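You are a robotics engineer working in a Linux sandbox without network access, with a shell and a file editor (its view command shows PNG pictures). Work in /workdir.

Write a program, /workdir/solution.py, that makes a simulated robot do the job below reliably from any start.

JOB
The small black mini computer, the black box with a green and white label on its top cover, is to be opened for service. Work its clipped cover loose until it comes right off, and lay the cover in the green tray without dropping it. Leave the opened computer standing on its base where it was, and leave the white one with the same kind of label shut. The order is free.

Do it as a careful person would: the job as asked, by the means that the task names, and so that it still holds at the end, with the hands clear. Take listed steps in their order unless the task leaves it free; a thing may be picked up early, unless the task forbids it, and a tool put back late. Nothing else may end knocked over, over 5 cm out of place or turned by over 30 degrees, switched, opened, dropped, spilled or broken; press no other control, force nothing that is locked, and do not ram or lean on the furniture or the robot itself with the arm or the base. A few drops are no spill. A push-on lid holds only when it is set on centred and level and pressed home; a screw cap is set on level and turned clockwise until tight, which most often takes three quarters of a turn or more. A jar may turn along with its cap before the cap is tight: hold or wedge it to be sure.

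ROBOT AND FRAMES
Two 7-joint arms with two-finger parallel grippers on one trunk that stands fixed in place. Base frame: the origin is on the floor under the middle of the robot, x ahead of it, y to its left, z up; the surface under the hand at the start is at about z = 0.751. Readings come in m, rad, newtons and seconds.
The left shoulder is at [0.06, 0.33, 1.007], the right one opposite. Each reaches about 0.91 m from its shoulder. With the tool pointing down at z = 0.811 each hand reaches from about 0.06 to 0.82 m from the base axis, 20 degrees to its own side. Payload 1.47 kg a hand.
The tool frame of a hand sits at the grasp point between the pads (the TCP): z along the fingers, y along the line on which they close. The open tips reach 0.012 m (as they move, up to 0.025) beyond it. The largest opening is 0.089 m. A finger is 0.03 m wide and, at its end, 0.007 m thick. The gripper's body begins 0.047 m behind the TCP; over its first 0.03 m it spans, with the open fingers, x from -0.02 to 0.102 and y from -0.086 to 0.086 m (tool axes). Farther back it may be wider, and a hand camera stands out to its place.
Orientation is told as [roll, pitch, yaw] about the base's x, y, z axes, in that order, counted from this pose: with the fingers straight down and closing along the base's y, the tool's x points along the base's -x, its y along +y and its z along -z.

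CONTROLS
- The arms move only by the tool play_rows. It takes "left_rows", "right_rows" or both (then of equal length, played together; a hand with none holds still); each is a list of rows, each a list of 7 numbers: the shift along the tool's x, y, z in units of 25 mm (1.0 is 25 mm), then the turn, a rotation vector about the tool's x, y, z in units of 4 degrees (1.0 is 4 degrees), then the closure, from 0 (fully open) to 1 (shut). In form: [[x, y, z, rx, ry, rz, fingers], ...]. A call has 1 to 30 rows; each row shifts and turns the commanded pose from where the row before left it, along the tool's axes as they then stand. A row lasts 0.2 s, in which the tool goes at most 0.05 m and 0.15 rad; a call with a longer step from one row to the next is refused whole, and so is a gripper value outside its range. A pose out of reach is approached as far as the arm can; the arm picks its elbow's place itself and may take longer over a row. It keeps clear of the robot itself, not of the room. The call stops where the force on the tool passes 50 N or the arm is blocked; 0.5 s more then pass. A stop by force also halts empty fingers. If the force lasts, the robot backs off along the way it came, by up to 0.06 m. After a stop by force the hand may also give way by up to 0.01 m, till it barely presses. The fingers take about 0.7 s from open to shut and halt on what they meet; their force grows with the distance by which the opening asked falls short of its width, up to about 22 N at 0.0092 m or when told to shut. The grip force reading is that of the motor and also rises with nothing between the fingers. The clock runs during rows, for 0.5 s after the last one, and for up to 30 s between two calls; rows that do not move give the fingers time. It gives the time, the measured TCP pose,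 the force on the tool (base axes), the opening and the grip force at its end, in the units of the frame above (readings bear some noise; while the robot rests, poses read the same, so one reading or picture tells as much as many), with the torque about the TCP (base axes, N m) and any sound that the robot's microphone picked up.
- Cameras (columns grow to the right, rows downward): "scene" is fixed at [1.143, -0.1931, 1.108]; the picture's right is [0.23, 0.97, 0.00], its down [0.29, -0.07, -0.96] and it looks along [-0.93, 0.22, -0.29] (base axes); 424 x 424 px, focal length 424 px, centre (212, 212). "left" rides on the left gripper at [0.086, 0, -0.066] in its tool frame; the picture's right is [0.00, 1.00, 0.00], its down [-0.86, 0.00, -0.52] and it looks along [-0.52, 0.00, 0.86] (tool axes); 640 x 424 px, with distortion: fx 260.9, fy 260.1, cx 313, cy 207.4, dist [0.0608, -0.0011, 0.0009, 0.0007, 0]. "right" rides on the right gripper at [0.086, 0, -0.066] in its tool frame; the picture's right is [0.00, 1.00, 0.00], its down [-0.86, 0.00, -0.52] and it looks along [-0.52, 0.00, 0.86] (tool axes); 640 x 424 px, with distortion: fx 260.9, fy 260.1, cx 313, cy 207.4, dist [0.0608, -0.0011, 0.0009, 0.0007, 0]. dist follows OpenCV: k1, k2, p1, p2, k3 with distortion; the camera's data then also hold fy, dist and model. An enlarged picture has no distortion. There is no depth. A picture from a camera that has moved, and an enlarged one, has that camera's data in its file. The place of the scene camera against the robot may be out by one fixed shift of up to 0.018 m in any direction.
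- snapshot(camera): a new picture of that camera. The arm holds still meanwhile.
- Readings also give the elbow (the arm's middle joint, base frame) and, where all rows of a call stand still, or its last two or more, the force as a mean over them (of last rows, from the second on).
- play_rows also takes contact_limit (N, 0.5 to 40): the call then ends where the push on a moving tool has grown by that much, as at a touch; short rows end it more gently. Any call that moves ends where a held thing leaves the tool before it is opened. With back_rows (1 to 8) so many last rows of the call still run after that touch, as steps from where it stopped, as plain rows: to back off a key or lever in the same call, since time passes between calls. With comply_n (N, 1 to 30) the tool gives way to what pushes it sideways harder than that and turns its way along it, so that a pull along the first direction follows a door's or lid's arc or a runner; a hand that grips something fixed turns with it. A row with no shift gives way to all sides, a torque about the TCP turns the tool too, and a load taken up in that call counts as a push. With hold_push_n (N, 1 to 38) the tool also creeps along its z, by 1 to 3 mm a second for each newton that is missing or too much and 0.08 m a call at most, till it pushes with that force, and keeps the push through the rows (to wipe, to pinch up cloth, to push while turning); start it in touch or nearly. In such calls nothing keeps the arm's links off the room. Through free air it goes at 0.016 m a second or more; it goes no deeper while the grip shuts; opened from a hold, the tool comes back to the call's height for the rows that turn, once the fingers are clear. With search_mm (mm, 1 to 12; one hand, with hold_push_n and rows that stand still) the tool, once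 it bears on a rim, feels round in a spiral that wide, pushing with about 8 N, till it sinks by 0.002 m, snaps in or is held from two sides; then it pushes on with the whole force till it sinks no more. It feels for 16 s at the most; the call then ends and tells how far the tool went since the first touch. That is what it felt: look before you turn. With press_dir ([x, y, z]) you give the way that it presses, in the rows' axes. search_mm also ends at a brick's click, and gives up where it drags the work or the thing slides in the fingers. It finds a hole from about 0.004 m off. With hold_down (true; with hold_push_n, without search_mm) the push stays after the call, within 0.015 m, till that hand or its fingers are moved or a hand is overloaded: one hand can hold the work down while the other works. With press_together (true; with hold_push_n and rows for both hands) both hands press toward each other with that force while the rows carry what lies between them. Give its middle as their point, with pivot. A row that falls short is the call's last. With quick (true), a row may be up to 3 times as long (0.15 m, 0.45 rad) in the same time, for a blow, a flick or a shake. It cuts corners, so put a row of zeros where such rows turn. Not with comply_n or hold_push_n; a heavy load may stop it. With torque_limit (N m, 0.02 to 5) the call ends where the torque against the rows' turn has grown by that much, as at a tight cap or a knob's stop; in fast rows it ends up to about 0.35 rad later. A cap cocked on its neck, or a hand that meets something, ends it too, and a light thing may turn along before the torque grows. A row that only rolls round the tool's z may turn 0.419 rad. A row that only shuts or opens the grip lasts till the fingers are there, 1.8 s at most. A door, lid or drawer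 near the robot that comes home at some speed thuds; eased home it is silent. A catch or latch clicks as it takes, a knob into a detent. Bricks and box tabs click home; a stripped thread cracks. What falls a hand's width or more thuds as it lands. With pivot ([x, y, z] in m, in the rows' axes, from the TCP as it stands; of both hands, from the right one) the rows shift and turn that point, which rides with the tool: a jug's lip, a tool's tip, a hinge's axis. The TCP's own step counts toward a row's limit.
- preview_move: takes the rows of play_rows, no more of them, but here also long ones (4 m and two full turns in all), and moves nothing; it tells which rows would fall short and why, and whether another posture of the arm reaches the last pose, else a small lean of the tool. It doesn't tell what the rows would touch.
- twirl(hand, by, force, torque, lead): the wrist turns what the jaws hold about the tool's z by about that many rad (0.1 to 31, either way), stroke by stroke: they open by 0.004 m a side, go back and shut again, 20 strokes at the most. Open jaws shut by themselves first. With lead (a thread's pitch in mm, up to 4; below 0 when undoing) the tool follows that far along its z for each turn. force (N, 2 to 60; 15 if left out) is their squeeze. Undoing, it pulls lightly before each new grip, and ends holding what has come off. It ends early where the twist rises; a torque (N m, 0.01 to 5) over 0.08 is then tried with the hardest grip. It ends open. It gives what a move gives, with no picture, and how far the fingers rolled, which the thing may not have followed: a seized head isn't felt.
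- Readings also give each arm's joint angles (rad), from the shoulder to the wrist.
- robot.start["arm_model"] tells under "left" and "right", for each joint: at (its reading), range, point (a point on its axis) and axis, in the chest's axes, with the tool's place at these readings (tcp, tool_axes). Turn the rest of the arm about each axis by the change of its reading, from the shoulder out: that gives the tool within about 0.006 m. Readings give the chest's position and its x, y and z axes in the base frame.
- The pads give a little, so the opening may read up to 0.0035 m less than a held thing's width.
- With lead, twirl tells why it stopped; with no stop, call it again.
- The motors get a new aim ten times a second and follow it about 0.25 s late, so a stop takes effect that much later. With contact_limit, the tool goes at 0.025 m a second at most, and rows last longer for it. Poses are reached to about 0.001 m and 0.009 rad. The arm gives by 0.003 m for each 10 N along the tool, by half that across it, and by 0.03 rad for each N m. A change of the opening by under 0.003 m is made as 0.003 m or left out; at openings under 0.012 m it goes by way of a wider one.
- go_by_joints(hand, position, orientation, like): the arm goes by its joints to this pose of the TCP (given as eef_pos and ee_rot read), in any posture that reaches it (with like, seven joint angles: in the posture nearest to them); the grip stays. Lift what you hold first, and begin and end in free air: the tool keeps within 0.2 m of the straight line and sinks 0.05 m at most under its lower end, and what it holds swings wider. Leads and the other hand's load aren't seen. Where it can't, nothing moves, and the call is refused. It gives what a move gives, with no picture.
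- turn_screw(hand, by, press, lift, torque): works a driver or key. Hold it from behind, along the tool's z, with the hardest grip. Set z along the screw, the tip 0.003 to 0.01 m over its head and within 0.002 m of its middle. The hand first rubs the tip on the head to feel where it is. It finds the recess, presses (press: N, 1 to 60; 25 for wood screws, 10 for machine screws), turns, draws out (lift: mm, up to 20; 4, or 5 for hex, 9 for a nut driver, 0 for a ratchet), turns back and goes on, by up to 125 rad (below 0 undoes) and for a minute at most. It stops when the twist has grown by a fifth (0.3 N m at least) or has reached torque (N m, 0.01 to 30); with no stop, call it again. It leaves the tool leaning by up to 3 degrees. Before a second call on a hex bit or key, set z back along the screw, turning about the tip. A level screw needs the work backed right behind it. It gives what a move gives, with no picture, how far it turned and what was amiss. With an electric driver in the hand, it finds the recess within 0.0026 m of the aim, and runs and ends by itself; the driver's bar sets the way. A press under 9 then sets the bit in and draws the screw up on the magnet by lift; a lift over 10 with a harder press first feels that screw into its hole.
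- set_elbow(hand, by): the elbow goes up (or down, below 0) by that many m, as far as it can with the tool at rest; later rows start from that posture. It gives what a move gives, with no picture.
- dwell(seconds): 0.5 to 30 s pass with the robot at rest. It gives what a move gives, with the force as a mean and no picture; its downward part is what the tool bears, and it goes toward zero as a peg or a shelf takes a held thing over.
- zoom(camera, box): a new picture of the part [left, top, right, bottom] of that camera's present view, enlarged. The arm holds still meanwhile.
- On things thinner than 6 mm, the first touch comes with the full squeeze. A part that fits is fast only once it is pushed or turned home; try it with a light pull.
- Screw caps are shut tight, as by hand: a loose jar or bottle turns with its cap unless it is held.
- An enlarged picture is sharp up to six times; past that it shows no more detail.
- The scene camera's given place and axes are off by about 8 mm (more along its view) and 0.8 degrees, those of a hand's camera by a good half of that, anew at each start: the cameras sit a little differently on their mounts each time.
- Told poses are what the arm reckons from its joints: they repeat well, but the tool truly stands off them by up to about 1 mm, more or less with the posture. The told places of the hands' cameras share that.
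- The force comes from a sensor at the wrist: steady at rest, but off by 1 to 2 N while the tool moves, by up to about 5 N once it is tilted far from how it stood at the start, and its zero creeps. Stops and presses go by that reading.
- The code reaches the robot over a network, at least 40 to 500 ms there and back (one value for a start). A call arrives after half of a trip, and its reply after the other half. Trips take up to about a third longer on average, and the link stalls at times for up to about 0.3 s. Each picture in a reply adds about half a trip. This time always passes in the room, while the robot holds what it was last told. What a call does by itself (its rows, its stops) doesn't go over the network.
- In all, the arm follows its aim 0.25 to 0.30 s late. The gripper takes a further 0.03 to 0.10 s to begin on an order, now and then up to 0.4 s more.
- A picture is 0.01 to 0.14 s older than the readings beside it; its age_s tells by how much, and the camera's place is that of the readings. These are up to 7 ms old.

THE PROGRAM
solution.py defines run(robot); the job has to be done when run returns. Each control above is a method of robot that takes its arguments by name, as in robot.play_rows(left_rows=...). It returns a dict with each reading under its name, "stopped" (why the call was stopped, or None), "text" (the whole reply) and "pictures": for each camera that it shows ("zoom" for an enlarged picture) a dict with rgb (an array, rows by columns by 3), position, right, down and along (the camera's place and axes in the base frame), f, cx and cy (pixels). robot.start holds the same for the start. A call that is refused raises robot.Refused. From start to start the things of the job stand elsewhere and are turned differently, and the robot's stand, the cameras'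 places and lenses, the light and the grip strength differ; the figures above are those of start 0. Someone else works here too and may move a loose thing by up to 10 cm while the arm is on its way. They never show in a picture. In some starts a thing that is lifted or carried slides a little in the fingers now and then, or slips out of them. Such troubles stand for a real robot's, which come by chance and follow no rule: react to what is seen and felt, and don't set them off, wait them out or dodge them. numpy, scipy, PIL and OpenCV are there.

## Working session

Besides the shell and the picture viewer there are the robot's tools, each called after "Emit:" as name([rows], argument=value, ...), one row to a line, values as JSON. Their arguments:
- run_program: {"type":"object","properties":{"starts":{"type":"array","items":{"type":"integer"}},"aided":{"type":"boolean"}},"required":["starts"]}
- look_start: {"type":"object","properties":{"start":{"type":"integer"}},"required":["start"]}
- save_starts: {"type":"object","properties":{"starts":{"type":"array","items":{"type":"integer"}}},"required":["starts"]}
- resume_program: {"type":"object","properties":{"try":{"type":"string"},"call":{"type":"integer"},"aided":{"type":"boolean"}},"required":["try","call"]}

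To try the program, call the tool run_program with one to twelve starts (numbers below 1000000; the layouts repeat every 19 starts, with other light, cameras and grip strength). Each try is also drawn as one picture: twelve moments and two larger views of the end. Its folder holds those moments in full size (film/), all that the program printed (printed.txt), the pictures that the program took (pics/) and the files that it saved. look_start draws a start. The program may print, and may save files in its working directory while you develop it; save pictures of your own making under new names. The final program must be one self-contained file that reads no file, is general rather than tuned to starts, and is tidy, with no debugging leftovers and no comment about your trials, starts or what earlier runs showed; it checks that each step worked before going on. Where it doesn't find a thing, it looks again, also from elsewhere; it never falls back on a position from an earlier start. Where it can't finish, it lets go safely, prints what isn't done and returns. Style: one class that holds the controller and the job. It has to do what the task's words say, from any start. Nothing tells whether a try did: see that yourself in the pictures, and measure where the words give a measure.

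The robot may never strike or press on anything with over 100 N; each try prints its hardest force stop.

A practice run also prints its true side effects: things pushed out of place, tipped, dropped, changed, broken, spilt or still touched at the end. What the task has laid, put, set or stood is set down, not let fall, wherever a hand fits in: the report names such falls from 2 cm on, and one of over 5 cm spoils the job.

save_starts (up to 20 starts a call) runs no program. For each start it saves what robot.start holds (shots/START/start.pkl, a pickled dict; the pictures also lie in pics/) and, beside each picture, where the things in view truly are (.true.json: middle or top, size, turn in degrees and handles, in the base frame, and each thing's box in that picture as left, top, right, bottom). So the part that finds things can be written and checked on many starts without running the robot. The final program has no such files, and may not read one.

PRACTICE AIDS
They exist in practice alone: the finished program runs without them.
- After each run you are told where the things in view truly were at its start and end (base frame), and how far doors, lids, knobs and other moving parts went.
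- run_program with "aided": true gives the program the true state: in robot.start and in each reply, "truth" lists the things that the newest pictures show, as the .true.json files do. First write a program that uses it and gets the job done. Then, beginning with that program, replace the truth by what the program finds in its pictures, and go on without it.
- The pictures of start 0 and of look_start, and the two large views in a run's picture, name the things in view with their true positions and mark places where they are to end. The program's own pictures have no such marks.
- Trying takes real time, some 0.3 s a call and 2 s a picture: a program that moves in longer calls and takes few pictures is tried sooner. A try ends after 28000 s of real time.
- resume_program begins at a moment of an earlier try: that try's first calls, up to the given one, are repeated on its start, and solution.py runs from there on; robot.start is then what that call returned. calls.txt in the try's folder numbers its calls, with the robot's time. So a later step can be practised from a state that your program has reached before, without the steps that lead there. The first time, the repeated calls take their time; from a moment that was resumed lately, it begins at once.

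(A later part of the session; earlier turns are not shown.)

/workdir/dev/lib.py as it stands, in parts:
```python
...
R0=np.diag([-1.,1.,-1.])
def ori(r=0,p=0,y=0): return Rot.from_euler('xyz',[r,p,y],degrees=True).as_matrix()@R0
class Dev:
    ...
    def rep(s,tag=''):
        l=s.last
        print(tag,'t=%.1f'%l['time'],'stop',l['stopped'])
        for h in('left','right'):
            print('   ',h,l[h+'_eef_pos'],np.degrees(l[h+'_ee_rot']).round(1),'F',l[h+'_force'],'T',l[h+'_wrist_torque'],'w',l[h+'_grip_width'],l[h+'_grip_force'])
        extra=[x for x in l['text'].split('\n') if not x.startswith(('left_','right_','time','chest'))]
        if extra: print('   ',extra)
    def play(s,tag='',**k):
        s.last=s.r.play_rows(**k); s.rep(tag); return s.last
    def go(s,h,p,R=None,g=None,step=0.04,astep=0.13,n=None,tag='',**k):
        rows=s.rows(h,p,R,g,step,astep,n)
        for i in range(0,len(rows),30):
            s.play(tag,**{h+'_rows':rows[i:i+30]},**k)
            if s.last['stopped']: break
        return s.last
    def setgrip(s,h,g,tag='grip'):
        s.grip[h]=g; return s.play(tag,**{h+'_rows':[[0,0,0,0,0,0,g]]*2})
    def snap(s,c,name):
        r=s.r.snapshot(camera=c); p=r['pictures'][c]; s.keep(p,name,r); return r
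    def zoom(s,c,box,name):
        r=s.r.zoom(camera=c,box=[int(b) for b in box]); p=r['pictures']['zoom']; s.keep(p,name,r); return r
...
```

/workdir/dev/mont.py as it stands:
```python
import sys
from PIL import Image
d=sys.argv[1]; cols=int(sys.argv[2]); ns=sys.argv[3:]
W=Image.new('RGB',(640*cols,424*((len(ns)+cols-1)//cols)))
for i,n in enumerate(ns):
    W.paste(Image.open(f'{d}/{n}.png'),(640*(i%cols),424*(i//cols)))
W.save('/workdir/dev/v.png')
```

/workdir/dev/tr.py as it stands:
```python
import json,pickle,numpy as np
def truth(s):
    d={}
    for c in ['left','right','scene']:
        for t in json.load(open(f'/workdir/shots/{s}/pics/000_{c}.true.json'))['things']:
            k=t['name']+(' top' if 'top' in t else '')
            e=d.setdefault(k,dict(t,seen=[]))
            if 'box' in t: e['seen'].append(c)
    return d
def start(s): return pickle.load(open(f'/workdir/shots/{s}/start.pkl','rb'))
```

View /workdir/dev/v.png

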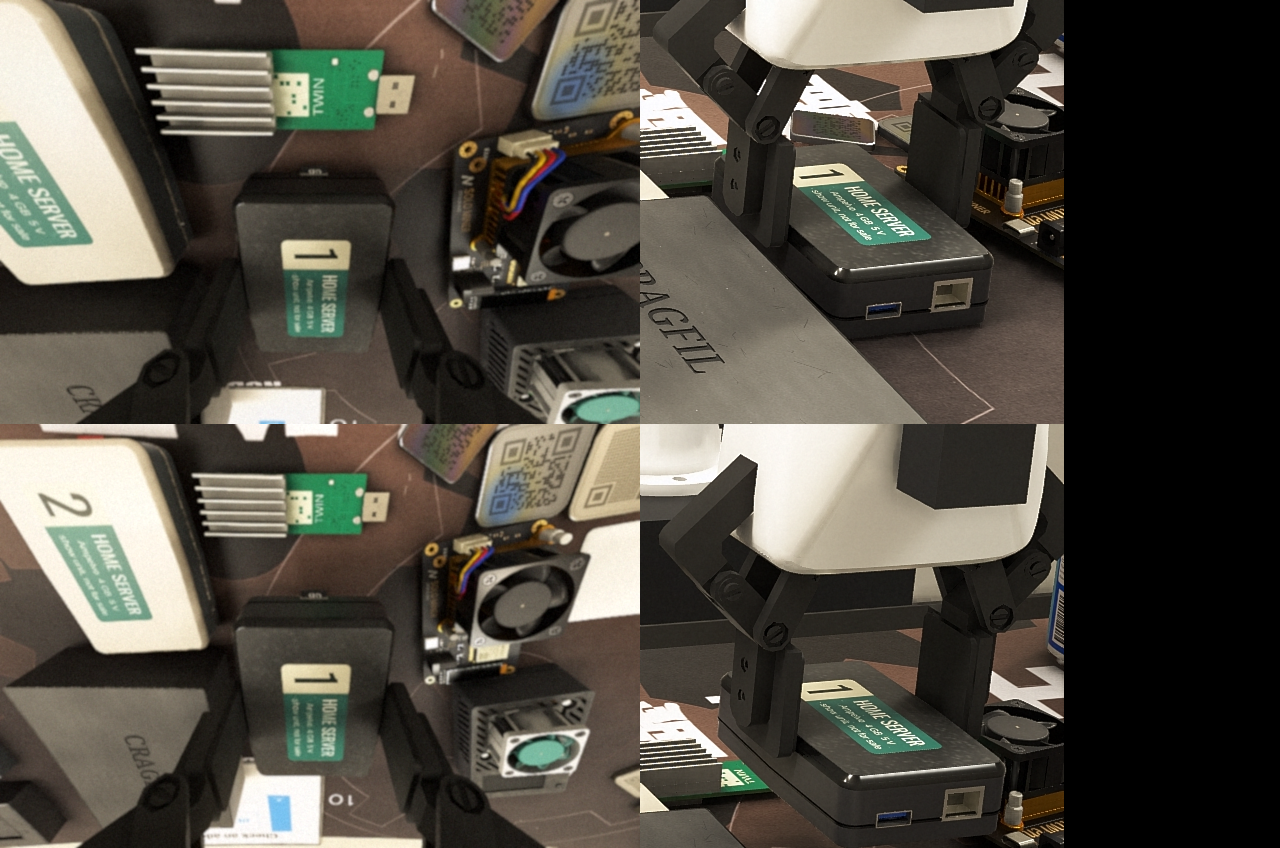

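```bash
cd /workdir; cat > dev/kin.py <<'E'
import sys; sys.path.insert(0,'/workdir/dev')
from tr import *; from lib import *
from scipy.optimize import least_squares
M=start(0)['arm_model']; CH=np.array([0,0,1.007])
def fk(h,q,pts=False):
    m=M[h]; R=np.eye(3); t=np.zeros(3); P=[]
    for i in range(7):
        a=np.array(m['axis'][i]); p=np.array(m['point'][i])
        P.append(R@p+t+CH)
        Ri=Rot.from_rotvec(a/np.linalg.norm(a)*(q[i]-m['at'][i])).as_matrix()
        t=t+R@(p-Ri@p); R=R@Ri
    out=(R@np.array(m['tcp'])+t+CH, R@np.array(m['tool_axes']).T)
    return out+(np.array(P),) if pts else out
def ik(h,p,R,q0,w=0.002):
    lo,hi=np.array(M[h]['range']).T
    def f(q):
        a,B=fk(h,q); return np.r_[a-p,0.2*Rot.from_matrix(R.T@B).as_rotvec(),w*(q-q0)]
    r=least_squares(f,np.clip(q0,lo+.06,hi-.06),bounds=(lo+.05,hi-.05))
    return r.x,np.linalg.norm(r.fun[:6])
def hor(yaw,up=True,pitch=0):
    z=np.array([np.cos(np.radians(yaw))*np.cos(np.radians(pitch)),np.sin(np.radians(yaw))*np.cos(np.radians(pitch)),-np.sin(np.radians(pitch))])
    y=np.cross(z,[0,0,1 if up else -1]); y/=np.linalg.norm(y)
    return np.c_[np.cross(y,z),y,z]
if __name__=='__main__':
    np.set_printoptions(precision=2,suppress=True,linewidth=160)
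    for s in range(19):
        st=start(s); print(s,st['left_joint angles'],st['right_joint angles'])
    for c in [(0.583,0.12),(0.583,0.22),(0.683,0.12),(0.683,0.22)]:
        for yaw in (0,25,45):
            for up in (True,False):
                q,e=ik('right',np.r_[c,0.85],hor(yaw,up),np.array([0.7,0.2,0,1.3,0,-0.5,0 if up else -2.9]))
                print(c,yaw,up,q,round(e,4),fk('right',q,True)[2][[3,5]].ravel())
E
python3 dev/kin.py
```

```text
0 [1.332, -0.447, -1.045, 2.098, -0.398, 1.3, -2.697] [0.637, -0.115, -0.133, 2.087, -0.016, 1.169, -2.632]
1 [1.229, -0.457, -0.902, 2.101, -0.363, 1.351, -2.679] [-0.368, 0.48, 0.827, 1.552, -0.365, 1.269, -2.632]
2 [1.058, -0.48, -0.586, 2.129, -0.262, 1.426, -2.578] [0.442, -0.044, 0.101, 2.04, 0.003, 1.145, -2.604]
3 [0.651, -0.394, -0.272, 2.138, -0.105, 1.386, -2.724] [0.508, -0.094, 0.016, 1.925, 0.002, 1.311, -2.62]
4 [1.349, -0.511, -0.967, 2.183, -0.433, 1.292, -2.569] [0.92, -0.157, -0.417, 2.117, -0.066, 1.169, -2.608]
5 [1.508, -0.557, -1.114, 2.142, -0.515, 1.306, -2.531] [-0.269, 0.415, 0.784, 1.665, -0.311, 1.19, -2.553]
6 [0.661, -0.37, -0.276, 2.162, -0.101, 1.339, -2.712] [-0.836, 0.757, 1.511, 1.707, -0.766, 1.429, -2.356]
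7 [0.66, -0.393, -0.286, 2.218, -0.112, 1.302, -2.719] [1.833, -0.452, -1.237, 2.023, -0.44, 1.304, -2.382]
8 [0.901, -0.335, -0.737, 2.098, -0.23, 1.302, -2.885] [0.459, -0.028, 0.099, 1.995, 0.002, 1.175, -2.585]
9 [0.656, -0.396, -0.29, 2.251, -0.117, 1.272, -2.721] [1.454, -0.295, -0.873, 2.018, -0.23, 1.323, -2.477]
10 [0.656, -0.396, -0.281, 2.19, -0.11, 1.335, -2.719] [0.738, -0.127, -0.227, 2.033, -0.031, 1.232, -2.618]
11 [-1.161, -0.442, 1.005, 2.176, 0.391, 1.237, 2.806] [0.463, -0.028, 0.098, 1.977, 0.003, 1.19, -2.583]
12 [2.236, -0.663, -1.665, 1.731, -0.674, 1.384, -2.449] [-1.262, 0.316, 1.587, 1.977, -0.342, 1.19, -2.684]
13 [1.491, -0.527, -1.166, 2.239, -0.529, 1.182, -2.545] [0.482, -0.086, 0.035, 2.047, 0.002, 1.183, -2.627]
14 [1.836, -0.641, -1.337, 2.105, -0.653, 1.278, -2.37] [-1.007, 0.656, 1.524, 1.826, -0.675, 1.34, -2.457]
15 [0.618, -0.244, -0.419, 2.244, -0.108, 1.124, -2.885] [0.628, -0.166, 0.07, 1.979, 0.012, 1.328, -2.447]
16 [-0.74, -0.258, -0.054, 2.175, -0.014, 1.225, 2.354] [1.419, -0.553, -0.819, 2.079, -0.396, 1.47, -2.421]
17 [0.705, -0.192, -0.225, 2.019, -0.044, 1.311, -2.646] [-0.457, 0.384, 0.85, 1.642, -0.3, 1.251, -2.691]
18 [0.689, -0.237, -0.241, 2.126, -0.059, 1.244, -2.669] [1.463, -0.468, -0.866, 2.07, -0.358, 1.398, -2.424]
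(0.583, 0.12) 0 True [ 0.96  1.38  0.17  1.12  1.01 -1.35 -0.63] 0.0001 [ 0.22 -0.08  1.01  0.34  0.16  0.79]
(0.583, 0.12) 0 False [ 1.76  1.66 -1.06  1.62  1.57 -0.48 -3.  ] 0.0317 [ 0.05 -0.04  0.96  0.34  0.06  0.78]
(0.583, 0.12) 25 True [ 0.87  1.14  0.01  1.7   0.45 -1.31 -0.13] 0.0 [ 0.25 -0.11  1.08  0.36  0.02  0.77]
(0.583, 0.12) 25 False [ 1.14  1.18 -0.35  1.74  0.58 -1.2  -3.  ] 0.0001 [ 0.2  -0.07  1.07  0.36  0.01  0.77]
(0.583, 0.12) 45 True [ 0.66  1.12  0.    1.78 -0.13 -1.33  0.03] 0.0 [ 0.29 -0.15  1.09  0.41 -0.06  0.77]
(0.583, 0.12) 45 False [ 0.76  1.13 -0.13  1.78 -0.08 -1.34 -3.  ] 0.0 [ 0.27 -0.14  1.09  0.42 -0.06  0.77]
(0.583, 0.22) 0 True [ 1.19  1.65 -0.24  0.48  1.52 -1.02 -0.94] 0.0325 [ 0.18 -0.07  0.93  0.32  0.23  0.82]
(0.583, 0.22) 0 False [ 1.73  1.74 -1.19  1.41  1.57 -0.33 -3.  ] 0.066 [ 0.06 -0.04  0.94  0.35  0.11  0.8 ]
(0.583, 0.22) 25 True [ 1.    1.34  0.04  1.21  0.65 -1.1  -0.37] 0.0001 [ 0.22 -0.08  1.02  0.35  0.14  0.78]
(0.583, 0.22) 25 False [ 1.44  1.48 -0.73  1.33  1.01 -0.78 -3.  ] 0.0002 [ 0.13 -0.04  0.99  0.36  0.11  0.77]
(0.583, 0.22) 45 True [ 0.81  1.25  0.02  1.45  0.04 -1.13 -0.04] 0.0 [ 0.26 -0.12  1.05  0.41  0.05  0.77]
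(0.583, 0.22) 45 False [ 0.95  1.26 -0.19  1.45  0.11 -1.12 -3.  ] 0.0 [ 0.24 -0.1   1.05  0.42  0.04  0.77]
(0.683, 0.12) 0 True [ 0.99  1.67 -0.28  0.49  1.44 -0.93 -0.85] 0.0104 [ 0.23 -0.1   0.93  0.43  0.16  0.8 ]
(0.683, 0.12) 0 False [ 1.49  1.78 -1.22  1.32  1.56 -0.35 -3.  ] 0.0353 [ 0.13 -0.05  0.93  0.43  0.06  0.79]
(0.683, 0.12) 25 True [ 0.76  1.3  -0.03  1.34  0.35 -1.08 -0.14] 0.0 [ 0.28 -0.13  1.04  0.45  0.03  0.77]
(0.683, 0.12) 25 False [ 0.97  1.33 -0.39  1.37  0.48 -1.   -3.  ] 0.0001 [ 0.24 -0.1   1.03  0.46  0.01  0.77]
(0.683, 0.12) 45 True [ 0.53  1.29 -0.    1.35 -0.29 -1.09  0.14] 0.0 [ 0.32 -0.18  1.04  0.52 -0.06  0.77]
(0.683, 0.12) 45 False [ 0.58  1.29 -0.07  1.35 -0.26 -1.1  -2.95] 0.0 [ 0.31 -0.17  1.04  0.52 -0.06  0.78]
(0.683, 0.22) 0 True [ 1.09  1.65 -0.45  0.5   1.55 -0.74 -0.82] 0.0616 [ 0.21 -0.09  0.94  0.41  0.19  0.82]
(0.683, 0.22) 0 False [ 1.4   1.74 -1.46  0.96 -0.32  0.45 -1.14] 0.0001 [ 0.16 -0.06  0.95  0.44  0.15  0.88]
(0.683, 0.22) 25 True [ 1.05  1.73 -0.67  0.56  1.18 -0.6  -0.3 ] 0.002 [ 0.23 -0.1   0.92  0.45  0.13  0.78]
(0.683, 0.22) 25 False [ 1.22  1.83 -1.23  0.8   1.38 -0.42 -3.  ] 0.0021 [ 0.2  -0.09  0.91  0.46  0.1   0.78]
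(0.683, 0.22) 45 True [ 0.68  1.51  0.02  0.89 -0.15 -0.83  0.08] 0.0001 [ 0.29 -0.14  0.97  0.51  0.04  0.77]
(0.683, 0.22) 45 False [ 0.71  1.51 -0.06  0.88 -0.11 -0.83 -3.  ] 0.0001 [ 0.29 -0.14  0.97  0.52  0.04  0.77]
```

```bash
cd /workdir; cat > dev/k2.py <<'E'
from kin import *
np.set_printoptions(precision=2,suppress=True,linewidth=160)
for pitch in (0,20,30):
  for c in [(0.583,0.12),(0.683,0.22)]:
    for yaw in (30,45,60,90):
        for nm,q0 in (('A',[0.7,1.0,0,1.5,0,-0.5,0]),('B',[0.5,1.0,0,1.3,-2.3,1.0,2.3]),('C',[0.7,1.0,0,1.3,2.3,1.0,-2.3])):
            q,e=ik('right',np.r_[c,0.84],hor(yaw,True,pitch),np.array(q0))
            if e<0.001: print(pitch,c,yaw,nm,q,fk('right',q,True)[2][[3,5]].ravel())
E
cd dev; python3 k2.py
```

```text
0 (0.583, 0.12) 30 A [ 0.82  1.16  0.    1.72  0.31 -1.33 -0.08] [ 0.26 -0.12  1.08  0.37  0.    0.76]
0 (0.583, 0.12) 30 B [ 0.58  0.73  0.22  2.   -2.91  1.19  2.9 ] [ 0.25 -0.19  1.19  0.38 -0.02  0.91]
0 (0.583, 0.12) 45 A [ 0.66  1.15  0.    1.76 -0.13 -1.34  0.03] [ 0.29 -0.15  1.08  0.41 -0.06  0.76]
0 (0.583, 0.12) 60 A [ 0.52  1.19 -0.01  1.64 -0.55 -1.31  0.17] [ 0.31 -0.19  1.07  0.47 -0.1   0.77]
0 (0.583, 0.12) 60 C [ 0.67  0.74 -0.11  1.95  2.65  1.2  -2.87] [ 0.25 -0.19  1.19  0.44 -0.08  0.91]
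0 (0.583, 0.12) 90 C [ 0.51  0.93 -0.14  1.62  1.98  1.42 -2.55] [ 0.3  -0.21  1.14  0.54 -0.13  0.9 ]
0 (0.683, 0.22) 30 A [ 0.87  1.64 -0.07  0.65  0.52 -0.76 -0.31] [ 0.25 -0.11  0.93  0.46  0.12  0.77]
0 (0.683, 0.22) 30 B [ 0.65  1.1   0.18  1.25 -2.86  0.83  2.78] [ 0.28 -0.15  1.09  0.48  0.07  0.91]
0 (0.683, 0.22) 45 A [ 0.68  1.55  0.02  0.84 -0.15 -0.82  0.08] [ 0.29 -0.14  0.96  0.51  0.04  0.76]
0 (0.683, 0.22) 60 C [ 0.7   1.12 -0.09  1.21  2.62  0.86 -2.7 ] [ 0.28 -0.15  1.09  0.53  0.02  0.91]
0 (0.683, 0.22) 90 C [ 0.56  1.52 -0.24  0.55  2.05  1.2  -2.09] [ 0.32 -0.18  0.97  0.62 -0.03  0.88]
20 (0.583, 0.12) 30 A [ 0.87  0.88 -0.04  1.94  0.37 -0.91 -0.09] [ 0.23 -0.13  1.15  0.36 -0.    0.85]
20 (0.583, 0.12) 30 B [ 0.46  0.64  0.31  1.88 -2.73  0.65  2.7 ] [ 0.24 -0.22  1.21  0.42 -0.01  0.99]
20 (0.583, 0.12) 30 C [ 1.82  1.34 -1.21  1.79  3.    0.4  -1.75] [ 0.04 -0.04  1.06  0.35  0.07  0.94]
20 (0.583, 0.12) 45 A [ 0.64  0.87  0.02  1.97 -0.15 -0.92  0.03] [ 0.27 -0.18  1.16  0.4  -0.06  0.85]
20 (0.583, 0.12) 45 B [-0.32  1.16  1.12  1.86 -3.    0.55  2.  ] [ 0.34 -0.37  1.1   0.48 -0.09  0.95]
20 (0.583, 0.12) 45 C [ 0.96  0.63 -0.29  1.87  2.94  0.59 -2.84] [ 0.19 -0.16  1.21  0.42 -0.01  0.99]
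20 (0.583, 0.12) 60 A [ 0.44  0.92  0.07  1.85 -0.68 -0.88  0.21] [ 0.3  -0.22  1.14  0.47 -0.11  0.85]
20 (0.583, 0.12) 60 B [-0.39  1.4   1.22  1.66 -3.    0.16  1.64] [ 0.35 -0.4   1.04  0.53 -0.12  0.93]
20 (0.583, 0.12) 60 C [ 0.77  0.63 -0.16  1.87  2.47  0.7  -2.65] [ 0.22 -0.19  1.21  0.45 -0.04  0.99]
20 (0.583, 0.12) 90 A [ 0.53  1.4  -0.5   0.81 -1.24 -1.3   1.09] [ 0.33 -0.2   1.01  0.65 -0.12  0.89]
20 (0.583, 0.12) 90 B [ 0.13  1.43  0.6   0.75 -2.34 -0.91  1.23] [ 0.35 -0.26  1.    0.65 -0.12  0.9 ]
20 (0.583, 0.12) 90 C [ 0.65  0.78 -0.24  1.66  1.79  1.12 -2.35] [ 0.26 -0.19  1.18  0.53 -0.09  0.97]
20 (0.683, 0.22) 30 A [ 1.02  1.27 -0.37  1.18  0.54 -0.44 -0.02] [ 0.23 -0.09  1.05  0.46  0.09  0.85]
20 (0.683, 0.22) 30 B [ 0.57  1.09  0.26  1.09 -2.44  0.37  2.31] [ 0.29 -0.17  1.1   0.53  0.06  0.97]
20 (0.683, 0.22) 30 C [ 1.19  1.43 -0.89  0.74  2.87 -0.07 -1.9 ] [ 0.21 -0.07  1.01  0.45  0.17  0.95]
20 (0.683, 0.22) 45 A [ 0.64  1.21  0.09  1.23 -0.16 -0.51  0.02] [ 0.29 -0.15  1.06  0.5   0.04  0.85]
20 (0.683, 0.22) 45 B [ 0.35  1.23  0.61  0.94 -2.95  0.13  2.34] [ 0.32 -0.2   1.06  0.57  0.03  0.97]
20 (0.683, 0.22) 45 C [ 0.94  1.13 -0.33  1.02  2.73  0.24 -2.45] [ 0.24 -0.11  1.09  0.5   0.1   0.98]
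20 (0.683, 0.22) 60 C [ 0.8   1.08 -0.18  1.11  2.22  0.47 -2.24] [ 0.26 -0.13  1.1   0.52  0.06  0.97]
20 (0.683, 0.22) 90 C [ 0.66  1.36 -0.39  0.68  1.8   1.08 -1.87] [ 0.31 -0.16  1.02  0.61 -0.    0.95]
30 (0.583, 0.12) 30 A [ 0.94  0.77 -0.12  1.97  0.4  -0.64 -0.09] [ 0.21 -0.14  1.18  0.36  0.    0.9 ]
30 (0.583, 0.12) 30 B [ 0.45  0.64  0.3   1.78 -2.51  0.4   2.48] [ 0.25 -0.22  1.21  0.45 -0.01  1.02]
30 (0.583, 0.12) 30 C [ 1.46  0.87 -0.8   1.67  3.    0.17 -2.34] [ 0.12 -0.09  1.17  0.39  0.07  1.01]
30 (0.583, 0.12) 45 A [ 0.62  0.75  0.05  2.   -0.16 -0.66  0.03] [ 0.25 -0.19  1.19  0.41 -0.06  0.9 ]
30 (0.583, 0.12) 45 B [ 0.11  0.76  0.63  1.72 -2.92  0.26  2.48] [ 0.29 -0.27  1.19  0.49 -0.04  1.02]
30 (0.583, 0.12) 45 C [ 1.03  0.65 -0.33  1.75  2.74  0.32 -2.6 ] [ 0.19 -0.15  1.21  0.43  0.02  1.02]
30 (0.583, 0.12) 60 A [ 0.29  0.82  0.25  1.88 -0.77 -0.58  0.19] [ 0.3  -0.25  1.17  0.47 -0.1   0.9 ]
30 (0.583, 0.12) 60 B [-0.17  1.06  0.95  1.57 -2.94  0.01  1.99] [ 0.33 -0.33  1.12  0.54 -0.09  0.99]
30 (0.583, 0.12) 60 C [ 0.8   0.62 -0.14  1.79  2.25  0.47 -2.43] [ 0.21 -0.18  1.22  0.45 -0.02  1.01]
30 (0.583, 0.12) 90 A [ 0.58  1.37 -0.64  0.75 -1.34 -1.27  1.27] [ 0.32 -0.2   1.02  0.66 -0.11  0.94]
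30 (0.583, 0.12) 90 B [ 0.24  1.35  0.4   0.67 -2.37 -0.95  1.43] [ 0.34 -0.24  1.02  0.66 -0.1   0.95]
30 (0.583, 0.12) 90 C [ 0.74  0.75 -0.31  1.64  1.65  1.01 -2.2 ] [ 0.24 -0.18  1.19  0.52 -0.07  1.  ]
30 (0.683, 0.22) 30 A [ 1.05  1.17 -0.45  1.24  0.31 -0.2   0.23] [ 0.22 -0.09  1.08  0.47  0.08  0.9 ]
30 (0.683, 0.22) 30 B [ 0.5   1.12  0.34  1.06 -1.93  0.28  1.74] [ 0.3  -0.18  1.09  0.54  0.05  0.97]
30 (0.683, 0.22) 45 A [ 0.62  1.12  0.13  1.26 -0.11 -0.27 -0.05] [ 0.29 -0.16  1.09  0.5   0.04  0.9 ]
30 (0.683, 0.22) 45 B [ 0.45  1.21  0.3   0.93 -1.81 -0.05  1.46] [ 0.32 -0.19  1.06  0.58  0.01  0.96]
30 (0.683, 0.22) 45 C [ 0.93  1.15 -0.22  0.98  1.91  0.06 -1.71] [ 0.24 -0.11  1.08  0.48  0.13  0.97]
30 (0.683, 0.22) 60 A [ 0.25  1.26  0.72  1.22 -0.34 -0.09 -0.5 ] [ 0.33 -0.23  1.06  0.53  0.02  0.91]
30 (0.683, 0.22) 60 C [ 0.9   1.1  -0.32  1.07  1.86  0.42 -1.77] [ 0.25 -0.12  1.1   0.52  0.08  0.98]
30 (0.683, 0.22) 90 A [ 0.29  1.43  0.87  0.69  0.21  0.71 -1.44] [ 0.33 -0.21  1.01  0.61  0.    0.95]
30 (0.683, 0.22) 90 C [ 0.7   1.37 -0.51  0.6   1.67  1.07 -1.68] [ 0.3  -0.16  1.02  0.61  0.01  0.97]
```

```bash
cd /workdir; cat > dev/k3.py <<'E'
from kin import *
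np.set_printoptions(precision=2,suppress=True,linewidth=160)
for c in [(0.583,0.12,0.79),(0.583,0.22,0.79),(0.683,0.12,0.79),(0.683,0.12,0.89),(0.683,0.12,0.95),(0.52,-0.25,0.8),(0.5,-0.22,0.8)]:
    for yaw in (180,240,130):
        q,e=ik('left',np.array(c),ori(0,0,yaw),np.array([0.3,0.3,0,1.5,0,1.2,0]))
        print(c,yaw,q,round(e,4),fk('left',q,True)[2][[3,5]].ravel())
E
cd dev; python3 k3.py; cd ..
cat >> dev/lib.py <<'E'
def hor(yaw,pitch=0):
    a,b=np.radians([yaw,pitch])
    z=np.array([np.cos(a)*np.cos(b),np.sin(a)*np.cos(b),-np.sin(b)])
    y=np.cross(z,[0,0,1]); y/=np.linalg.norm(y)
    return np.c_[np.cross(y,z),y,z]
def gbj(d,h,p,R,like):
    d.last=d.r.go_by_joints(hand=h,position=[float(x) for x in p],orientation=[float(x) for x in Rot.from_matrix(R@R0.T).as_euler('xyz')],like=like)
    d.rep('gbj'); print('   q',d.last[h+'_joint angles'])
E
cat > dev/e3.py <<'E'
def run(robot):
    d=Dev(robot)
    c=np.array([0.583,0.169,0.778])
    gbj(d,'left',c+[0,0,0.2],ori(0,0,180),[0.3,0.1,0,1.7,0,1.3,0.3])
    Y=60; Rr=hor(Y); u=Rr[:,2]
    top=c+[0,0,0.10]
    g=top-[0,0,0.009+0.003+0.015]-u*0.022
    gbj(d,'right',g-u*0.12+[0,0,0.05],Rr,[0.67,0.74,-0.11,1.95,2.65,1.2,-2.87])
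    d.go('right',g-u*0.12,Rr,g=0.0); print(d.last['right_joint angles'])
    d.go('left',c+[0,0,0.05],ori(0,0,180),g=0.12)
    d.snap('left','a')
    d.go('left',c+[0,0,0.013],ori(0,0,180),step=0.01)
    d.setgrip('left',0.5)
    d.go('left',top+[0,0,0.013],ori(0,0,180),step=0.015)
    d.go('left',top+[0,0,0.013],ori(0,0,180+Y))
    d.snap('right','b'); d.snap('left','b1')
    d.go('right',g-u*0.06,Rr,step=0.02)
    d.snap('right','c')
    d.go('right',g,Rr,step=0.01,contact_limit=5); print(d.last['right_joint angles'])
    d.snap('right','d'); d.snap('scene','d2')
    d.setgrip('right',0.5)
    d.last=robot.dwell(seconds=1); d.rep('dwell')
    d.zoom('scene',[290,170,410,290],'d3')
E
cat dev/lib.py dev/e3.py > solution.py
```

```text
(0.583, 0.12, 0.79) 180 [ 0.42  0.54 -0.04  1.84  0.03  0.76  0.36] 0.0 [0.24 0.25 1.23 0.51 0.15 1.04]
(0.583, 0.12, 0.79) 240 [ 0.61  0.55 -0.25  1.84  0.19  0.77  1.3 ] 0.0 [0.23 0.23 1.23 0.51 0.14 1.04]
(0.583, 0.12, 0.79) 130 [ 0.27  0.54  0.12  1.84 -0.09  0.76 -0.43] 0.0 [0.25 0.27 1.23 0.51 0.15 1.04]
(0.583, 0.22, 0.79) 180 [ 0.28  0.46 -0.07  1.97  0.05  0.71  0.17] 0.0 [0.23 0.29 1.25 0.51 0.23 1.04]
(0.583, 0.22, 0.79) 240 [ 0.47  0.48 -0.28  1.97  0.19  0.72  1.12] 0.0 [0.23 0.26 1.24 0.51 0.23 1.04]
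(0.583, 0.22, 0.79) 130 [ 0.12  0.46  0.09  1.97 -0.06  0.71 -0.62] 0.0 [0.24 0.3  1.25 0.51 0.24 1.04]
(0.683, 0.12, 0.79) 180 [ 0.36  0.84 -0.05  1.32  0.05  0.98  0.3 ] 0.0 [0.3  0.24 1.16 0.61 0.14 1.04]
(0.683, 0.12, 0.79) 240 [ 0.48  0.86 -0.23  1.31  0.21  0.99  1.26] 0.0 [0.29 0.22 1.16 0.61 0.14 1.04]
(0.683, 0.12, 0.79) 130 [ 0.26  0.85  0.1   1.32 -0.09  0.98 -0.5 ] 0.0 [0.3  0.26 1.16 0.61 0.15 1.04]
(0.683, 0.12, 0.89) 180 [ 0.35  0.73 -0.04  1.22  0.03  1.2   0.31] 0.0 [0.28 0.25 1.19 0.61 0.14 1.14]
(0.683, 0.12, 0.89) 240 [ 0.46  0.74 -0.21  1.22  0.15  1.2   1.29] 0.0 [0.28 0.24 1.19 0.61 0.14 1.14]
(0.683, 0.12, 0.89) 130 [ 0.26  0.73  0.09  1.22 -0.07  1.2  -0.51] 0.0 [0.29 0.26 1.19 0.61 0.15 1.14]
(0.683, 0.12, 0.95) 180 [ 0.35  0.71 -0.04  1.08  0.03  1.35  0.31] 0.0 [0.28 0.25 1.2  0.61 0.14 1.2 ]
(0.683, 0.12, 0.95) 240 [ 0.44  0.71 -0.2   1.08  0.13  1.36  1.31] 0.0001 [0.27 0.24 1.19 0.61 0.14 1.2 ]
(0.683, 0.12, 0.95) 130 [ 0.27  0.71  0.09  1.08 -0.06  1.35 -0.52] 0.0 [0.28 0.26 1.2  0.61 0.15 1.2 ]
(0.52, -0.25, 0.8) 180 [ 0.9   1.33 -0.01  0.41  0.01  1.36  0.9 ] 0.0105 [ 0.24  0.1   1.02  0.46 -0.18  1.04]
(0.52, -0.25, 0.8) 240 [ 0.91  1.33 -0.04  0.41  0.04  1.36  1.94] 0.0104 [ 0.24  0.1   1.02  0.46 -0.18  1.04]
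(0.52, -0.25, 0.8) 130 [ 0.9   1.33  0.01  0.41 -0.01  1.36  0.03] 0.0105 [ 0.24  0.1   1.02  0.46 -0.18  1.04]
(0.5, -0.22, 0.8) 180 [ 0.9   1.06 -0.02  0.89  0.02  1.19  0.89] 0.0001 [ 0.23  0.11  1.1   0.45 -0.16  1.05]
(0.5, -0.22, 0.8) 240 [ 0.97  1.07 -0.16  0.89  0.15  1.19  1.89] 0.0001 [ 0.23  0.1   1.1   0.45 -0.16  1.05]
(0.5, -0.22, 0.8) 130 [ 0.85  1.07  0.1   0.89 -0.1   1.19  0.06] 0.0001 [ 0.24  0.12  1.1   0.45 -0.16  1.05]
```

Emit:
run_program(starts=[0], aided=true)

```text
start 0: the program ran to its end; ended at 34 s after 19 calls; force stops 0; side effects: black computer was pushed out of place; black computer is still touched; black computer/cap is still touched; picture: runs/004_start0/film.png
truly, at the start (base frame, m): black mini computer middle [0.583, 0.169, 0.762], turned 0.0 degrees; black computer lid middle [0.583, 0.169, 0.774], turned 0.0 degrees; green dice tray top [0.425, -0.242, 0.753], turned 102.0 degrees; water can cap middle [0.423, 0.401, 0.926], turned 21.0 degrees; water can middle [0.423, 0.401, 0.841], turned 21.0 degrees; bare miner board fan middle [0.543, 0.263, 0.779], turned to 0.0 degrees (shut 0.0, open 360.0); bare miner board middle [0.564, 0.263, 0.769], turned 13.0 degrees; blued backup plate middle [0.494, 0.265, 0.753], turned 8.0 degrees; square blank backup plate middle [0.492, 0.306, 0.753], turned 8.0 degrees; small heat-tinted plate middle [0.477, 0.226, 0.753], turned -30.0 degrees; green dice tray middle [0.425, -0.242, 0.765], turned 12.0 degrees; bench dust brush middle [0.565, -0.2, 0.766], turned 90.0 degrees; white chip card middle [0.538, 0.352, 0.751], turned 9.0 degrees; cased miner fan middle [0.639, 0.305, 0.784], turned to 0.0 degrees (shut 0.0, open 360.0); black server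 memory card middle [0.54, 0.169, 0.755], turned -90.0 degrees; green stick miner middle [0.504, 0.161, 0.759], turned 0.0 degrees
truly, at the end (base frame, m): black mini computer middle [0.583, 0.168, 0.861], turned 59.0 degrees; black computer lid middle [0.583, 0.168, 0.873], turned 59.0 degrees; green dice tray top [0.425, -0.242, 0.753], turned 102.0 degrees; black server memory card middle [0.561, 0.131, 0.854], turned -31.0 degrees; white computer lid middle [0.53, 0.077, 0.774], turned 3.0 degrees; green stick miner middle [0.504, 0.161, 0.759], turned 0.0 degrees; white mini computer middle [0.53, 0.077, 0.762], turned 3.0 degrees; bare miner board fan middle [0.543, 0.263, 0.779], turned to 0.0 degrees (shut 0.0, open 360.0); bare miner board middle [0.564, 0.263, 0.769], turned 13.0 degrees; grey node computer middle [0.663, 0.057, 0.772], turned -2.0 degrees; small heat-tinted plate middle [0.477, 0.226, 0.753], turned -30.0 degrees; blued backup plate middle [0.494, 0.265, 0.753], turned 8.0 degrees; square blank backup plate middle [0.492, 0.306, 0.753], turned 8.0 degrees; cased miner middle [0.66, 0.312, 0.772], turned 15.0 degrees; white chip card middle [0.538, 0.352, 0.751], turned 9.0 degrees; laminated guide board middle [0.793, 0.07, 0.752], turned 0.0 degrees
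truly, parts that move: bare miner board fan turns from 0 (shut) to 360 (open) degrees: 0 at the start, 0 to 0 on the way, 0 at the end; cased miner fan turns from 0 (shut) to 360 (open) degrees: 0 at the start, 0 to 0 on the way, 0 at the end; node power button slides from 0 (shut) to 1 (open) mm: -0 at the start, -0 to -0 on the way, -0 at the end
4.3 stop None
    left [0.5832, 0.1691, 0.7911] [  0.    0.  179.9] F [0.2, 0.1, 0.3] T [-0.01, 0.02, 0.0] w 0.0779 0.0
    right [0.5119, 0.0467, 0.8511] [-78.7  89.8 161.3] F [3.4, -2.7, -1.9] T [0.24, -0.14, 0.65] w 0.0888 0.0
    ["left joints allow a turn about the tool's z of: [4.014, -3.316]"]
grip t=15.8 stop None
    left [0.5832, 0.1691, 0.7914] [   0.     0.  -179.8] F [0.0, 0.1, 0.4] T [-0.03, -0.02, 0.02] w 0.064 22.5
    right [0.5119, 0.0467, 0.8511] [-77.7  89.8 162.2] F [3.3, -2.6, -1.8] T [0.24, -0.14, 0.63] w 0.0888 0.1
    ["left joints allow a turn about the tool's z of: [4.014, -3.316]"]
 t=18.1 stop None
    left [0.5834, 0.1693, 0.8912] [   0.     0.  -179.8] F [0.0, 0.2, -0.8] T [-0.04, 0.01, 0.0] w 0.064 21.5
    right [0.5119, 0.0468, 0.851] [-78.1  89.8 161.9] F [3.4, -2.7, -1.4] T [0.18, -0.1, 0.65] w 0.0888 0.0
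    ["left joints allow a turn about the tool's z of: [3.491, -3.316]"]
 t=20.8 stop None
    left [0.5832, 0.168, 0.8906] [   0.     0.  -120.2] F [-0.2, 0.2, -0.9] T [-0.03, -0.03, 0.01] w 0.064 22.6
    right [0.5119, 0.0467, 0.8511] [-78.5  89.8 161.5] F [3.3, -2.5, -1.9] T [0.24, -0.14, 0.62] w 0.0888 0.0
    ["left joints allow a turn about the tool's z of: [4.538, -2.269]"]
 t=23.8 stop None
    left [0.5833, 0.1682, 0.8908] [ 1.000e-01  0.000e+00 -1.203e+02] F [-0.1, 0.1, -0.8] T [-0.03, -0.01, 0.0] w 0.064 21.8
    right [0.5415, 0.0988, 0.8507] [122.6  89.9   2.7] F [3.2, -2.5, -2.0] T [0.24, -0.15, 0.62] w 0.0888 0.2
    ["right joints allow a turn about the tool's z of: [6.283, -0.698]"]
 t=27.7 stop None
    left [0.5834, 0.1681, 0.8908] [ 1.000e-01  0.000e+00 -1.203e+02] F [-0.1, 0.2, -1.0] T [-0.04, -0.02, 0.0] w 0.064 22.3
    right [0.5721, 0.1492, 0.8504] [128.3  89.9   8.3] F [3.8, -2.8, -1.4] T [0.18, -0.11, 0.69] w 0.0888 0.1
    ["right joints allow a turn about the tool's z of: [6.283, -0.698]"]
[0.955, 0.766, -0.347, 1.941, 2.78, 1.215, -2.761]
grip t=30.8 stop None
    left [0.5832, 0.1683, 0.8907] [   0.2    0.  -120.3] F [2.0, -0.1, -0.8] T [-0.04, -0.06, 0.0] w 0.064 22.0
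    right [0.5715, 0.1492, 0.8506] [123.4  89.8   3.5] F [1.4, -2.5, -1.4] T [0.17, -0.13, 0.7] w 0.0624 22.5
    ["right joints allow a turn about the tool's z of: [6.283, -0.698]"]
dwell t=32.7 stop None
    left [0.5832, 0.1683, 0.8907] [   0.2    0.  -120.3] F [2.5, -0.4, -0.7] T [-0.04, -0.06, 0.0] w 0.064 21.5
    right [0.5716, 0.1491, 0.8506] [120.3  89.8   0.4] F [1.1, -1.9, -1.6] T [0.19, -0.15, 0.7] w 0.0624 22.4
```

```bash
cd /workdir; python3 dev/mont.py runs/004_start0 2 a b b1 d d2 d3; head -20 runs/004_start0/printed.txt | cut -c1-200
```

```text
gbj t=4.3 stop None
    left [0.583, 0.1688, 0.9777] [  0.    0.  179.9] F [-0.4, 0.2, 0.2] T [-0.02, -0.03, 0.0] w 0.0888 0.0
    right [0.4464, -0.1197, 0.9946] [0.  0.  0.1] F [-0.1, 0.5, -0.2] T [-0.07, -0.02, 0.01] w 0.0888 0.1
   q [0.323, 0.253, -0.028, 1.693, 0.009, 1.196, 0.291]
gbj t=8.4 stop None
    left [0.5831, 0.1689, 0.9779] [  0.    0.  179.9] F [0.0, 0.0, 0.1] T [0.0, 0.0, 0.0] w 0.0888 0.1
    right [0.5119, 0.0453, 0.9011] [ 85.5  89.9 -34.5] F [3.6, -2.6, -1.4] T [0.18, -0.1, 0.66] w 0.0888 0.0
   q [0.976, 0.407, -0.475, 2.396, 2.623, 1.328, -2.801]
 t=9.9 stop None
    left [0.5831, 0.169, 0.9779] [  0.    0.  179.9] F [0.0, 0.2, 0.1] T [-0.04, 0.02, 0.0] w 0.0888 0.0
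    right [0.5116, 0.0468, 0.8509] [-76.7  90.  163.3] F [3.1, -2.2, -1.0] T [0.13, -0.07, 0.58] w 0.0888 0.0
    ["right joints allow a turn about the tool's z of: [6.283, -0.698]"]
[0.939, 0.571, -0.429, 2.361, 2.676, 1.449, -2.824]
 t=11.9 stop None
    left [0.5827, 0.169, 0.828] [ 0.000e+00 -1.000e-01  1.799e+02] F [-0.1, 0.2, 0.0] T [-0.04, 0.0, 0.0] w 0.0779 0.1
    right [0.5119, 0.0468, 0.8511] [-78.4  89.8 161.5] F [3.3, -2.7, -1.6] T [0.21, -0.12, 0.64] w 0.0888 0.1
    ["left joints allow a turn about the tool's z of: [4.014, -3.316]"]
 t=14.3 stop None
```

View /workdir/dev/v.png

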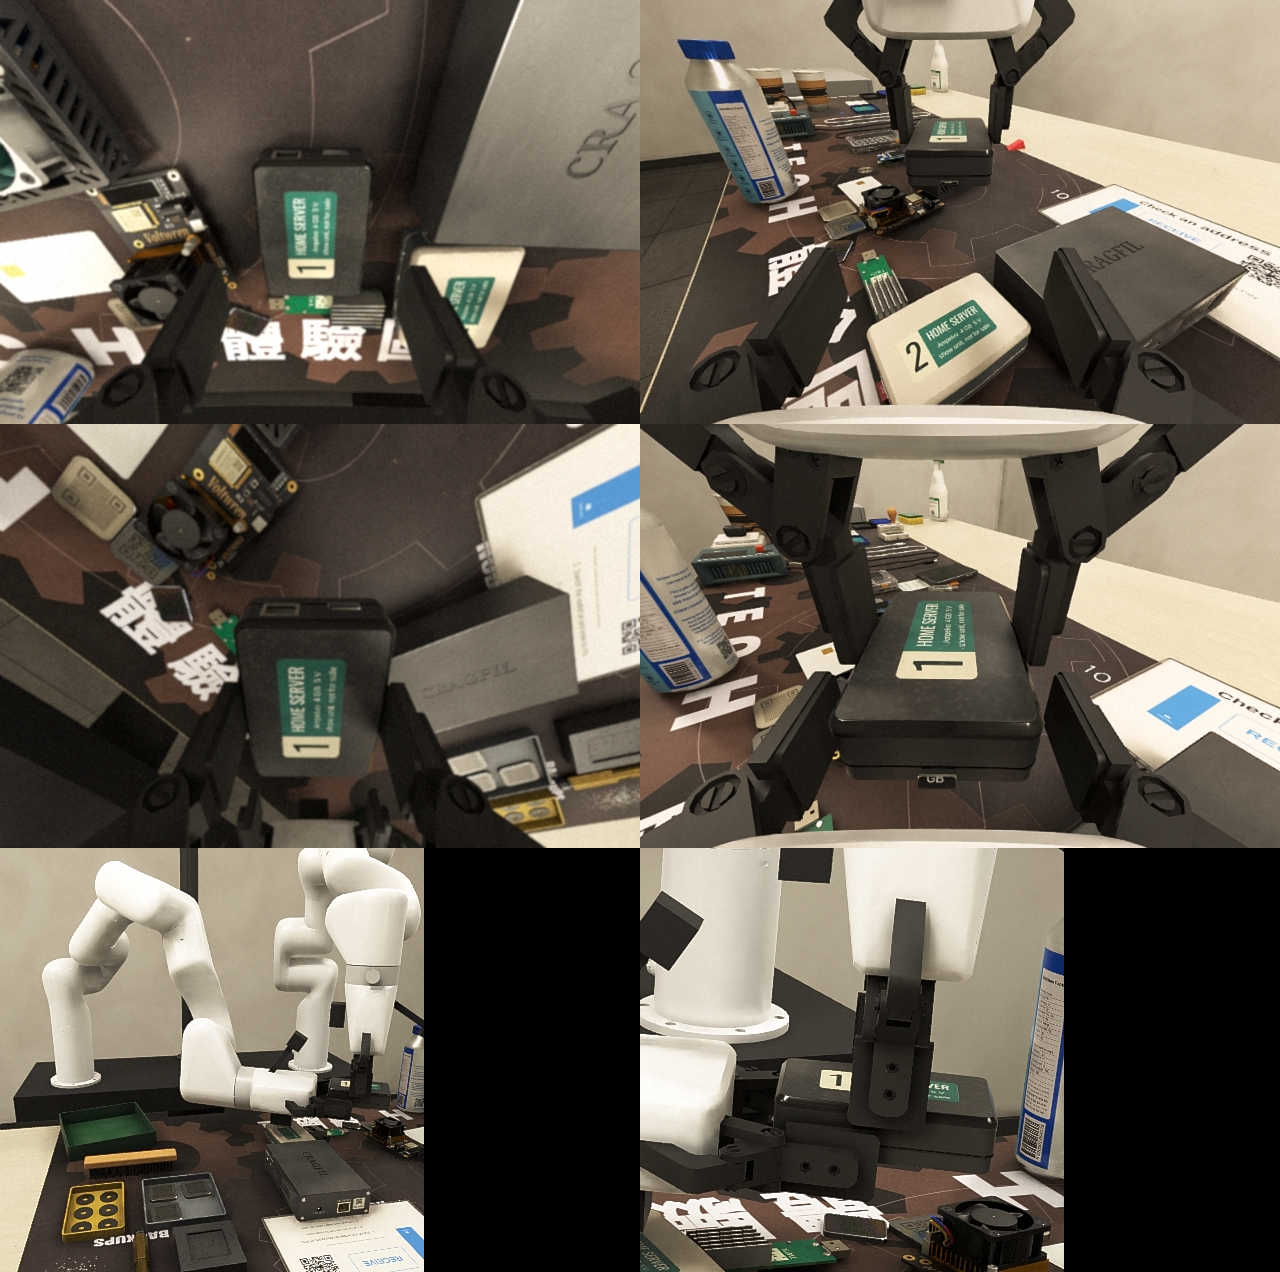

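```bash
cd /workdir; python3 - <<'E'
import re
s=open('dev/lib.py').read()
s=s.replace("""            print('   ',h,l[h+'_eef_pos'],np.degrees(l[h+'_ee_rot']).round(1),""","""            print('   ',h,l[h+'_eef_pos'],np.degrees(l[h+'_ee_rot']).round(1).tolist(),""")
s=s.replace("if not x.startswith(('left_','right_','time','chest'))]","if not x.startswith(('left_','right_','time','chest')) and 'joints allow' not in x]")
s="import warnings; warnings.filterwarnings('ignore')\n"+s
open('dev/lib.py','w').write(s)
E
cat > dev/e4.py <<'E'
def run(robot):
    d=Dev(robot); d.grip={'left':0.5,'right':0.5}
    for i in range(12):
        d.play('pull %d'%i,left_rows=[[0,0,-0.06,0,0,0,0.5],[0,0,0,0,0,0,0.5],[0,0,0,0,0,0,0.5]])
        if i in(3,7,11): d.zoom('scene',[290,170,410,290],'p%d'%i)
    d.snap('right','q')
E
cat dev/lib.py dev/e4.py > solution.py
```

```text
(no output)
```

Emit:
resume_program(try="runs/004_start0", call=19, aided=true)

```text
start 0: the program ran to its end; ended at 54 s after 16 calls; force stops 0; side effects: black computer was pushed out of place; black computer is still touched; black computer/cap is still touched; picture: runs/005_start0/film.png
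truly, at the start (base frame, m): black mini computer middle [0.583, 0.169, 0.762], turned 0.0 degrees; black computer lid middle [0.583, 0.169, 0.774], turned 0.0 degrees; green dice tray top [0.425, -0.242, 0.753], turned 102.0 degrees; water can cap middle [0.423, 0.401, 0.926], turned 21.0 degrees; water can middle [0.423, 0.401, 0.841], turned 21.0 degrees; bare miner board fan middle [0.543, 0.263, 0.779], turned to 0.0 degrees (shut 0.0, open 360.0); bare miner board middle [0.564, 0.263, 0.769], turned 13.0 degrees; blued backup plate middle [0.494, 0.265, 0.753], turned 8.0 degrees; square blank backup plate middle [0.492, 0.306, 0.753], turned 8.0 degrees; small heat-tinted plate middle [0.477, 0.226, 0.753], turned -30.0 degrees; green dice tray middle [0.425, -0.242, 0.765], turned 12.0 degrees; bench dust brush middle [0.565, -0.2, 0.766], turned 90.0 degrees; white chip card middle [0.538, 0.352, 0.751], turned 9.0 degrees; cased miner fan middle [0.639, 0.305, 0.784], turned to 0.0 degrees (shut 0.0, open 360.0); black server memory card middle [0.54, 0.169, 0.755], turned -90.0 degrees; green stick miner middle [0.504, 0.161, 0.759], turned 0.0 degrees
truly, at the end (base frame, m): black mini computer middle [0.584, 0.168, 0.861], turned 59.0 degrees; black computer lid middle [0.583, 0.168, 0.891], turned 59.0 degrees; green dice tray top [0.425, -0.242, 0.753], turned 102.0 degrees; black server memory card middle [0.562, 0.131, 0.855], turned -31.0 degrees; white computer lid middle [0.53, 0.077, 0.774], turned 3.0 degrees; green stick miner middle [0.504, 0.161, 0.759], turned 0.0 degrees; white mini computer middle [0.53, 0.077, 0.762], turned 3.0 degrees; bare miner board fan middle [0.543, 0.263, 0.779], turned to 0.0 degrees (shut 0.0, open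 360.0); bare miner board middle [0.564, 0.263, 0.769], turned 13.0 degrees; red server memory card middle [0.488, 0.074, 0.755], turned -87.0 degrees; grey node computer middle [0.663, 0.057, 0.772], turned -2.0 degrees; small heat-tinted plate middle [0.477, 0.226, 0.753], turned -30.0 degrees; blued backup plate middle [0.494, 0.265, 0.753], turned 8.0 degrees; cased miner fan middle [0.639, 0.305, 0.784], turned to 0.0 degrees (shut 0.0, open 360.0); square blank backup plate middle [0.492, 0.306, 0.753], turned 8.0 degrees; cased miner middle [0.66, 0.312, 0.772], turned 15.0 degrees
truly, parts that move: bare miner board fan turns from 0 (shut) to 360 (open) degrees: 0 at the start, 0 to 0 on the way, 0 at the end; cased miner fan turns from 0 (shut) to 360 (open) degrees: 0 at the start, 0 to 0 on the way, 0 at the end; node power button slides from 0 (shut) to 1 (open) mm: -0 at the start, -0 to -0 on the way, -0 at the end
 0.8521] [142.3, 89.7, 22.5] F [0.7, -1.6, 0.9] T [0.27, -0.17, 0.68] w 0.0624 22.0
pull 2 t=37.9 stop None
    left [0.5832, 0.1687, 0.893] [0.2, 0.1, -120.3] F [2.8, -0.7, -4.8] T [0.0, -0.13, 0.01] w 0.064 21.5
    right [0.5719, 0.1498, 0.8527] [150.0, 89.6, 30.2] F [0.6, -1.6, 1.8] T [0.28, -0.17, 0.67] w 0.0624 22.0
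pull 3 t=39.3 stop None
    left [0.5827, 0.1689, 0.8967] [0.1, 0.0, -120.3] F [0.1, 0.0, -0.1] T [0.0, 0.01, 0.0] w 0.064 22.2
    right [0.5722, 0.1488, 0.8505] [110.0, 89.9, -9.9] F [3.8, -2.9, -2.3] T [0.17, -0.1, 0.71] w 0.0624 22.2
    ['heard: pop']
pull 4 t=41.4 stop None
    left [0.583, 0.1687, 0.8988] [0.1, 0.0, -120.3] F [0.0, 0.2, -0.1] T [-0.03, 0.0, 0.0] w 0.064 22.0
    right [0.5721, 0.149, 0.8508] [116.5, 89.9, -3.5] F [3.7, -3.0, -2.3] T [0.18, -0.1, 0.7] w 0.0624 21.7
pull 5 t=43.0 stop None
    left [0.5827, 0.1689, 0.8995] [0.1, 0.0, -120.3] F [0.0, 0.2, 0.0] T [-0.03, 0.0, -0.01] w 0.064 22.2
    right [0.5721, 0.149, 0.8508] [117.0, 89.9, -3.0] F [3.6, -2.7, -2.3] T [0.17, -0.1, 0.68] w 0.0624 21.8
pull 6 t=44.5 stop None
    left [0.5824, 0.1688, 0.9015] [0.1, 0.0, -120.3] F [0.0, 0.3, -0.2] T [-0.05, -0.01, -0.01] w 0.064 22.6
    right [0.5721, 0.149, 0.8508] [116.6, 89.9, -3.3] F [3.9, -3.0, -2.4] T [0.18, -0.1, 0.73] w 0.0624 22.3
pull 7 t=46.0 stop None
    left [0.5825, 0.169, 0.9025] [0.1, 0.0, -120.3] F [0.1, 0.3, -0.2] T [-0.05, 0.02, 0.0] w 0.064 21.4
    right [0.5721, 0.149, 0.8508] [116.8, 89.9, -3.2] F [4.0, -3.0, -2.3] T [0.17, -0.1, 0.75] w 0.0624 21.9
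pull 8 t=48.1 stop None
    left [0.5825, 0.1691, 0.9044] [0.1, 0.0, -120.3] F [0.0, 0.3, 0.0] T [-0.04, 0.0, -0.02] w 0.064 22.2
    right [0.5721, 0.149, 0.8508] [116.8, 89.9, -3.1] F [4.0, -2.9, -2.3] T [0.17, -0.1, 0.74] w 0.0624 22.2
pull 9 t=49.6 stop None
    left [0.5827, 0.1689, 0.9062] [0.1, 0.0, -120.3] F [0.0, 0.1, -0.5] T [-0.01, 0.0, -0.01] w 0.064 22.3
    right [0.5721, 0.149, 0.8508] [116.7, 89.9, -3.2] F [3.7, -2.7, -2.3] T [0.17, -0.1, 0.68] w 0.0624 21.8
pull 10 t=51.1 stop None
    left [0.5826, 0.1688, 0.9069] [0.1, 0.0, -120.3] F [0.0, 0.1, -0.1] T [-0.01, -0.01, 0.0] w 0.064 22.2
    right [0.5721, 0.149, 0.8508] [116.7, 89.9, -3.2] F [3.8, -2.9, -2.2] T [0.16, -0.09, 0.71] w 0.0624 22.0
pull 11 t=52.7 stop None
    left [0.5832, 0.1689, 0.909] [0.1, 0.0, -120.3] F [0.0, 0.2, -0.1] T [-0.03, -0.01, -0.01] w 0.064 21.8
    right [0.5721, 0.149, 0.8508] [116.9, 89.9, -3.1] F [3.8, -3.1, -2.5] T [0.19, -0.11, 0.72] w 0.0624 22.0
```

```bash
cd /workdir; python3 dev/mont.py runs/005_start0 2 p11 q
```

```text
(no output)
```

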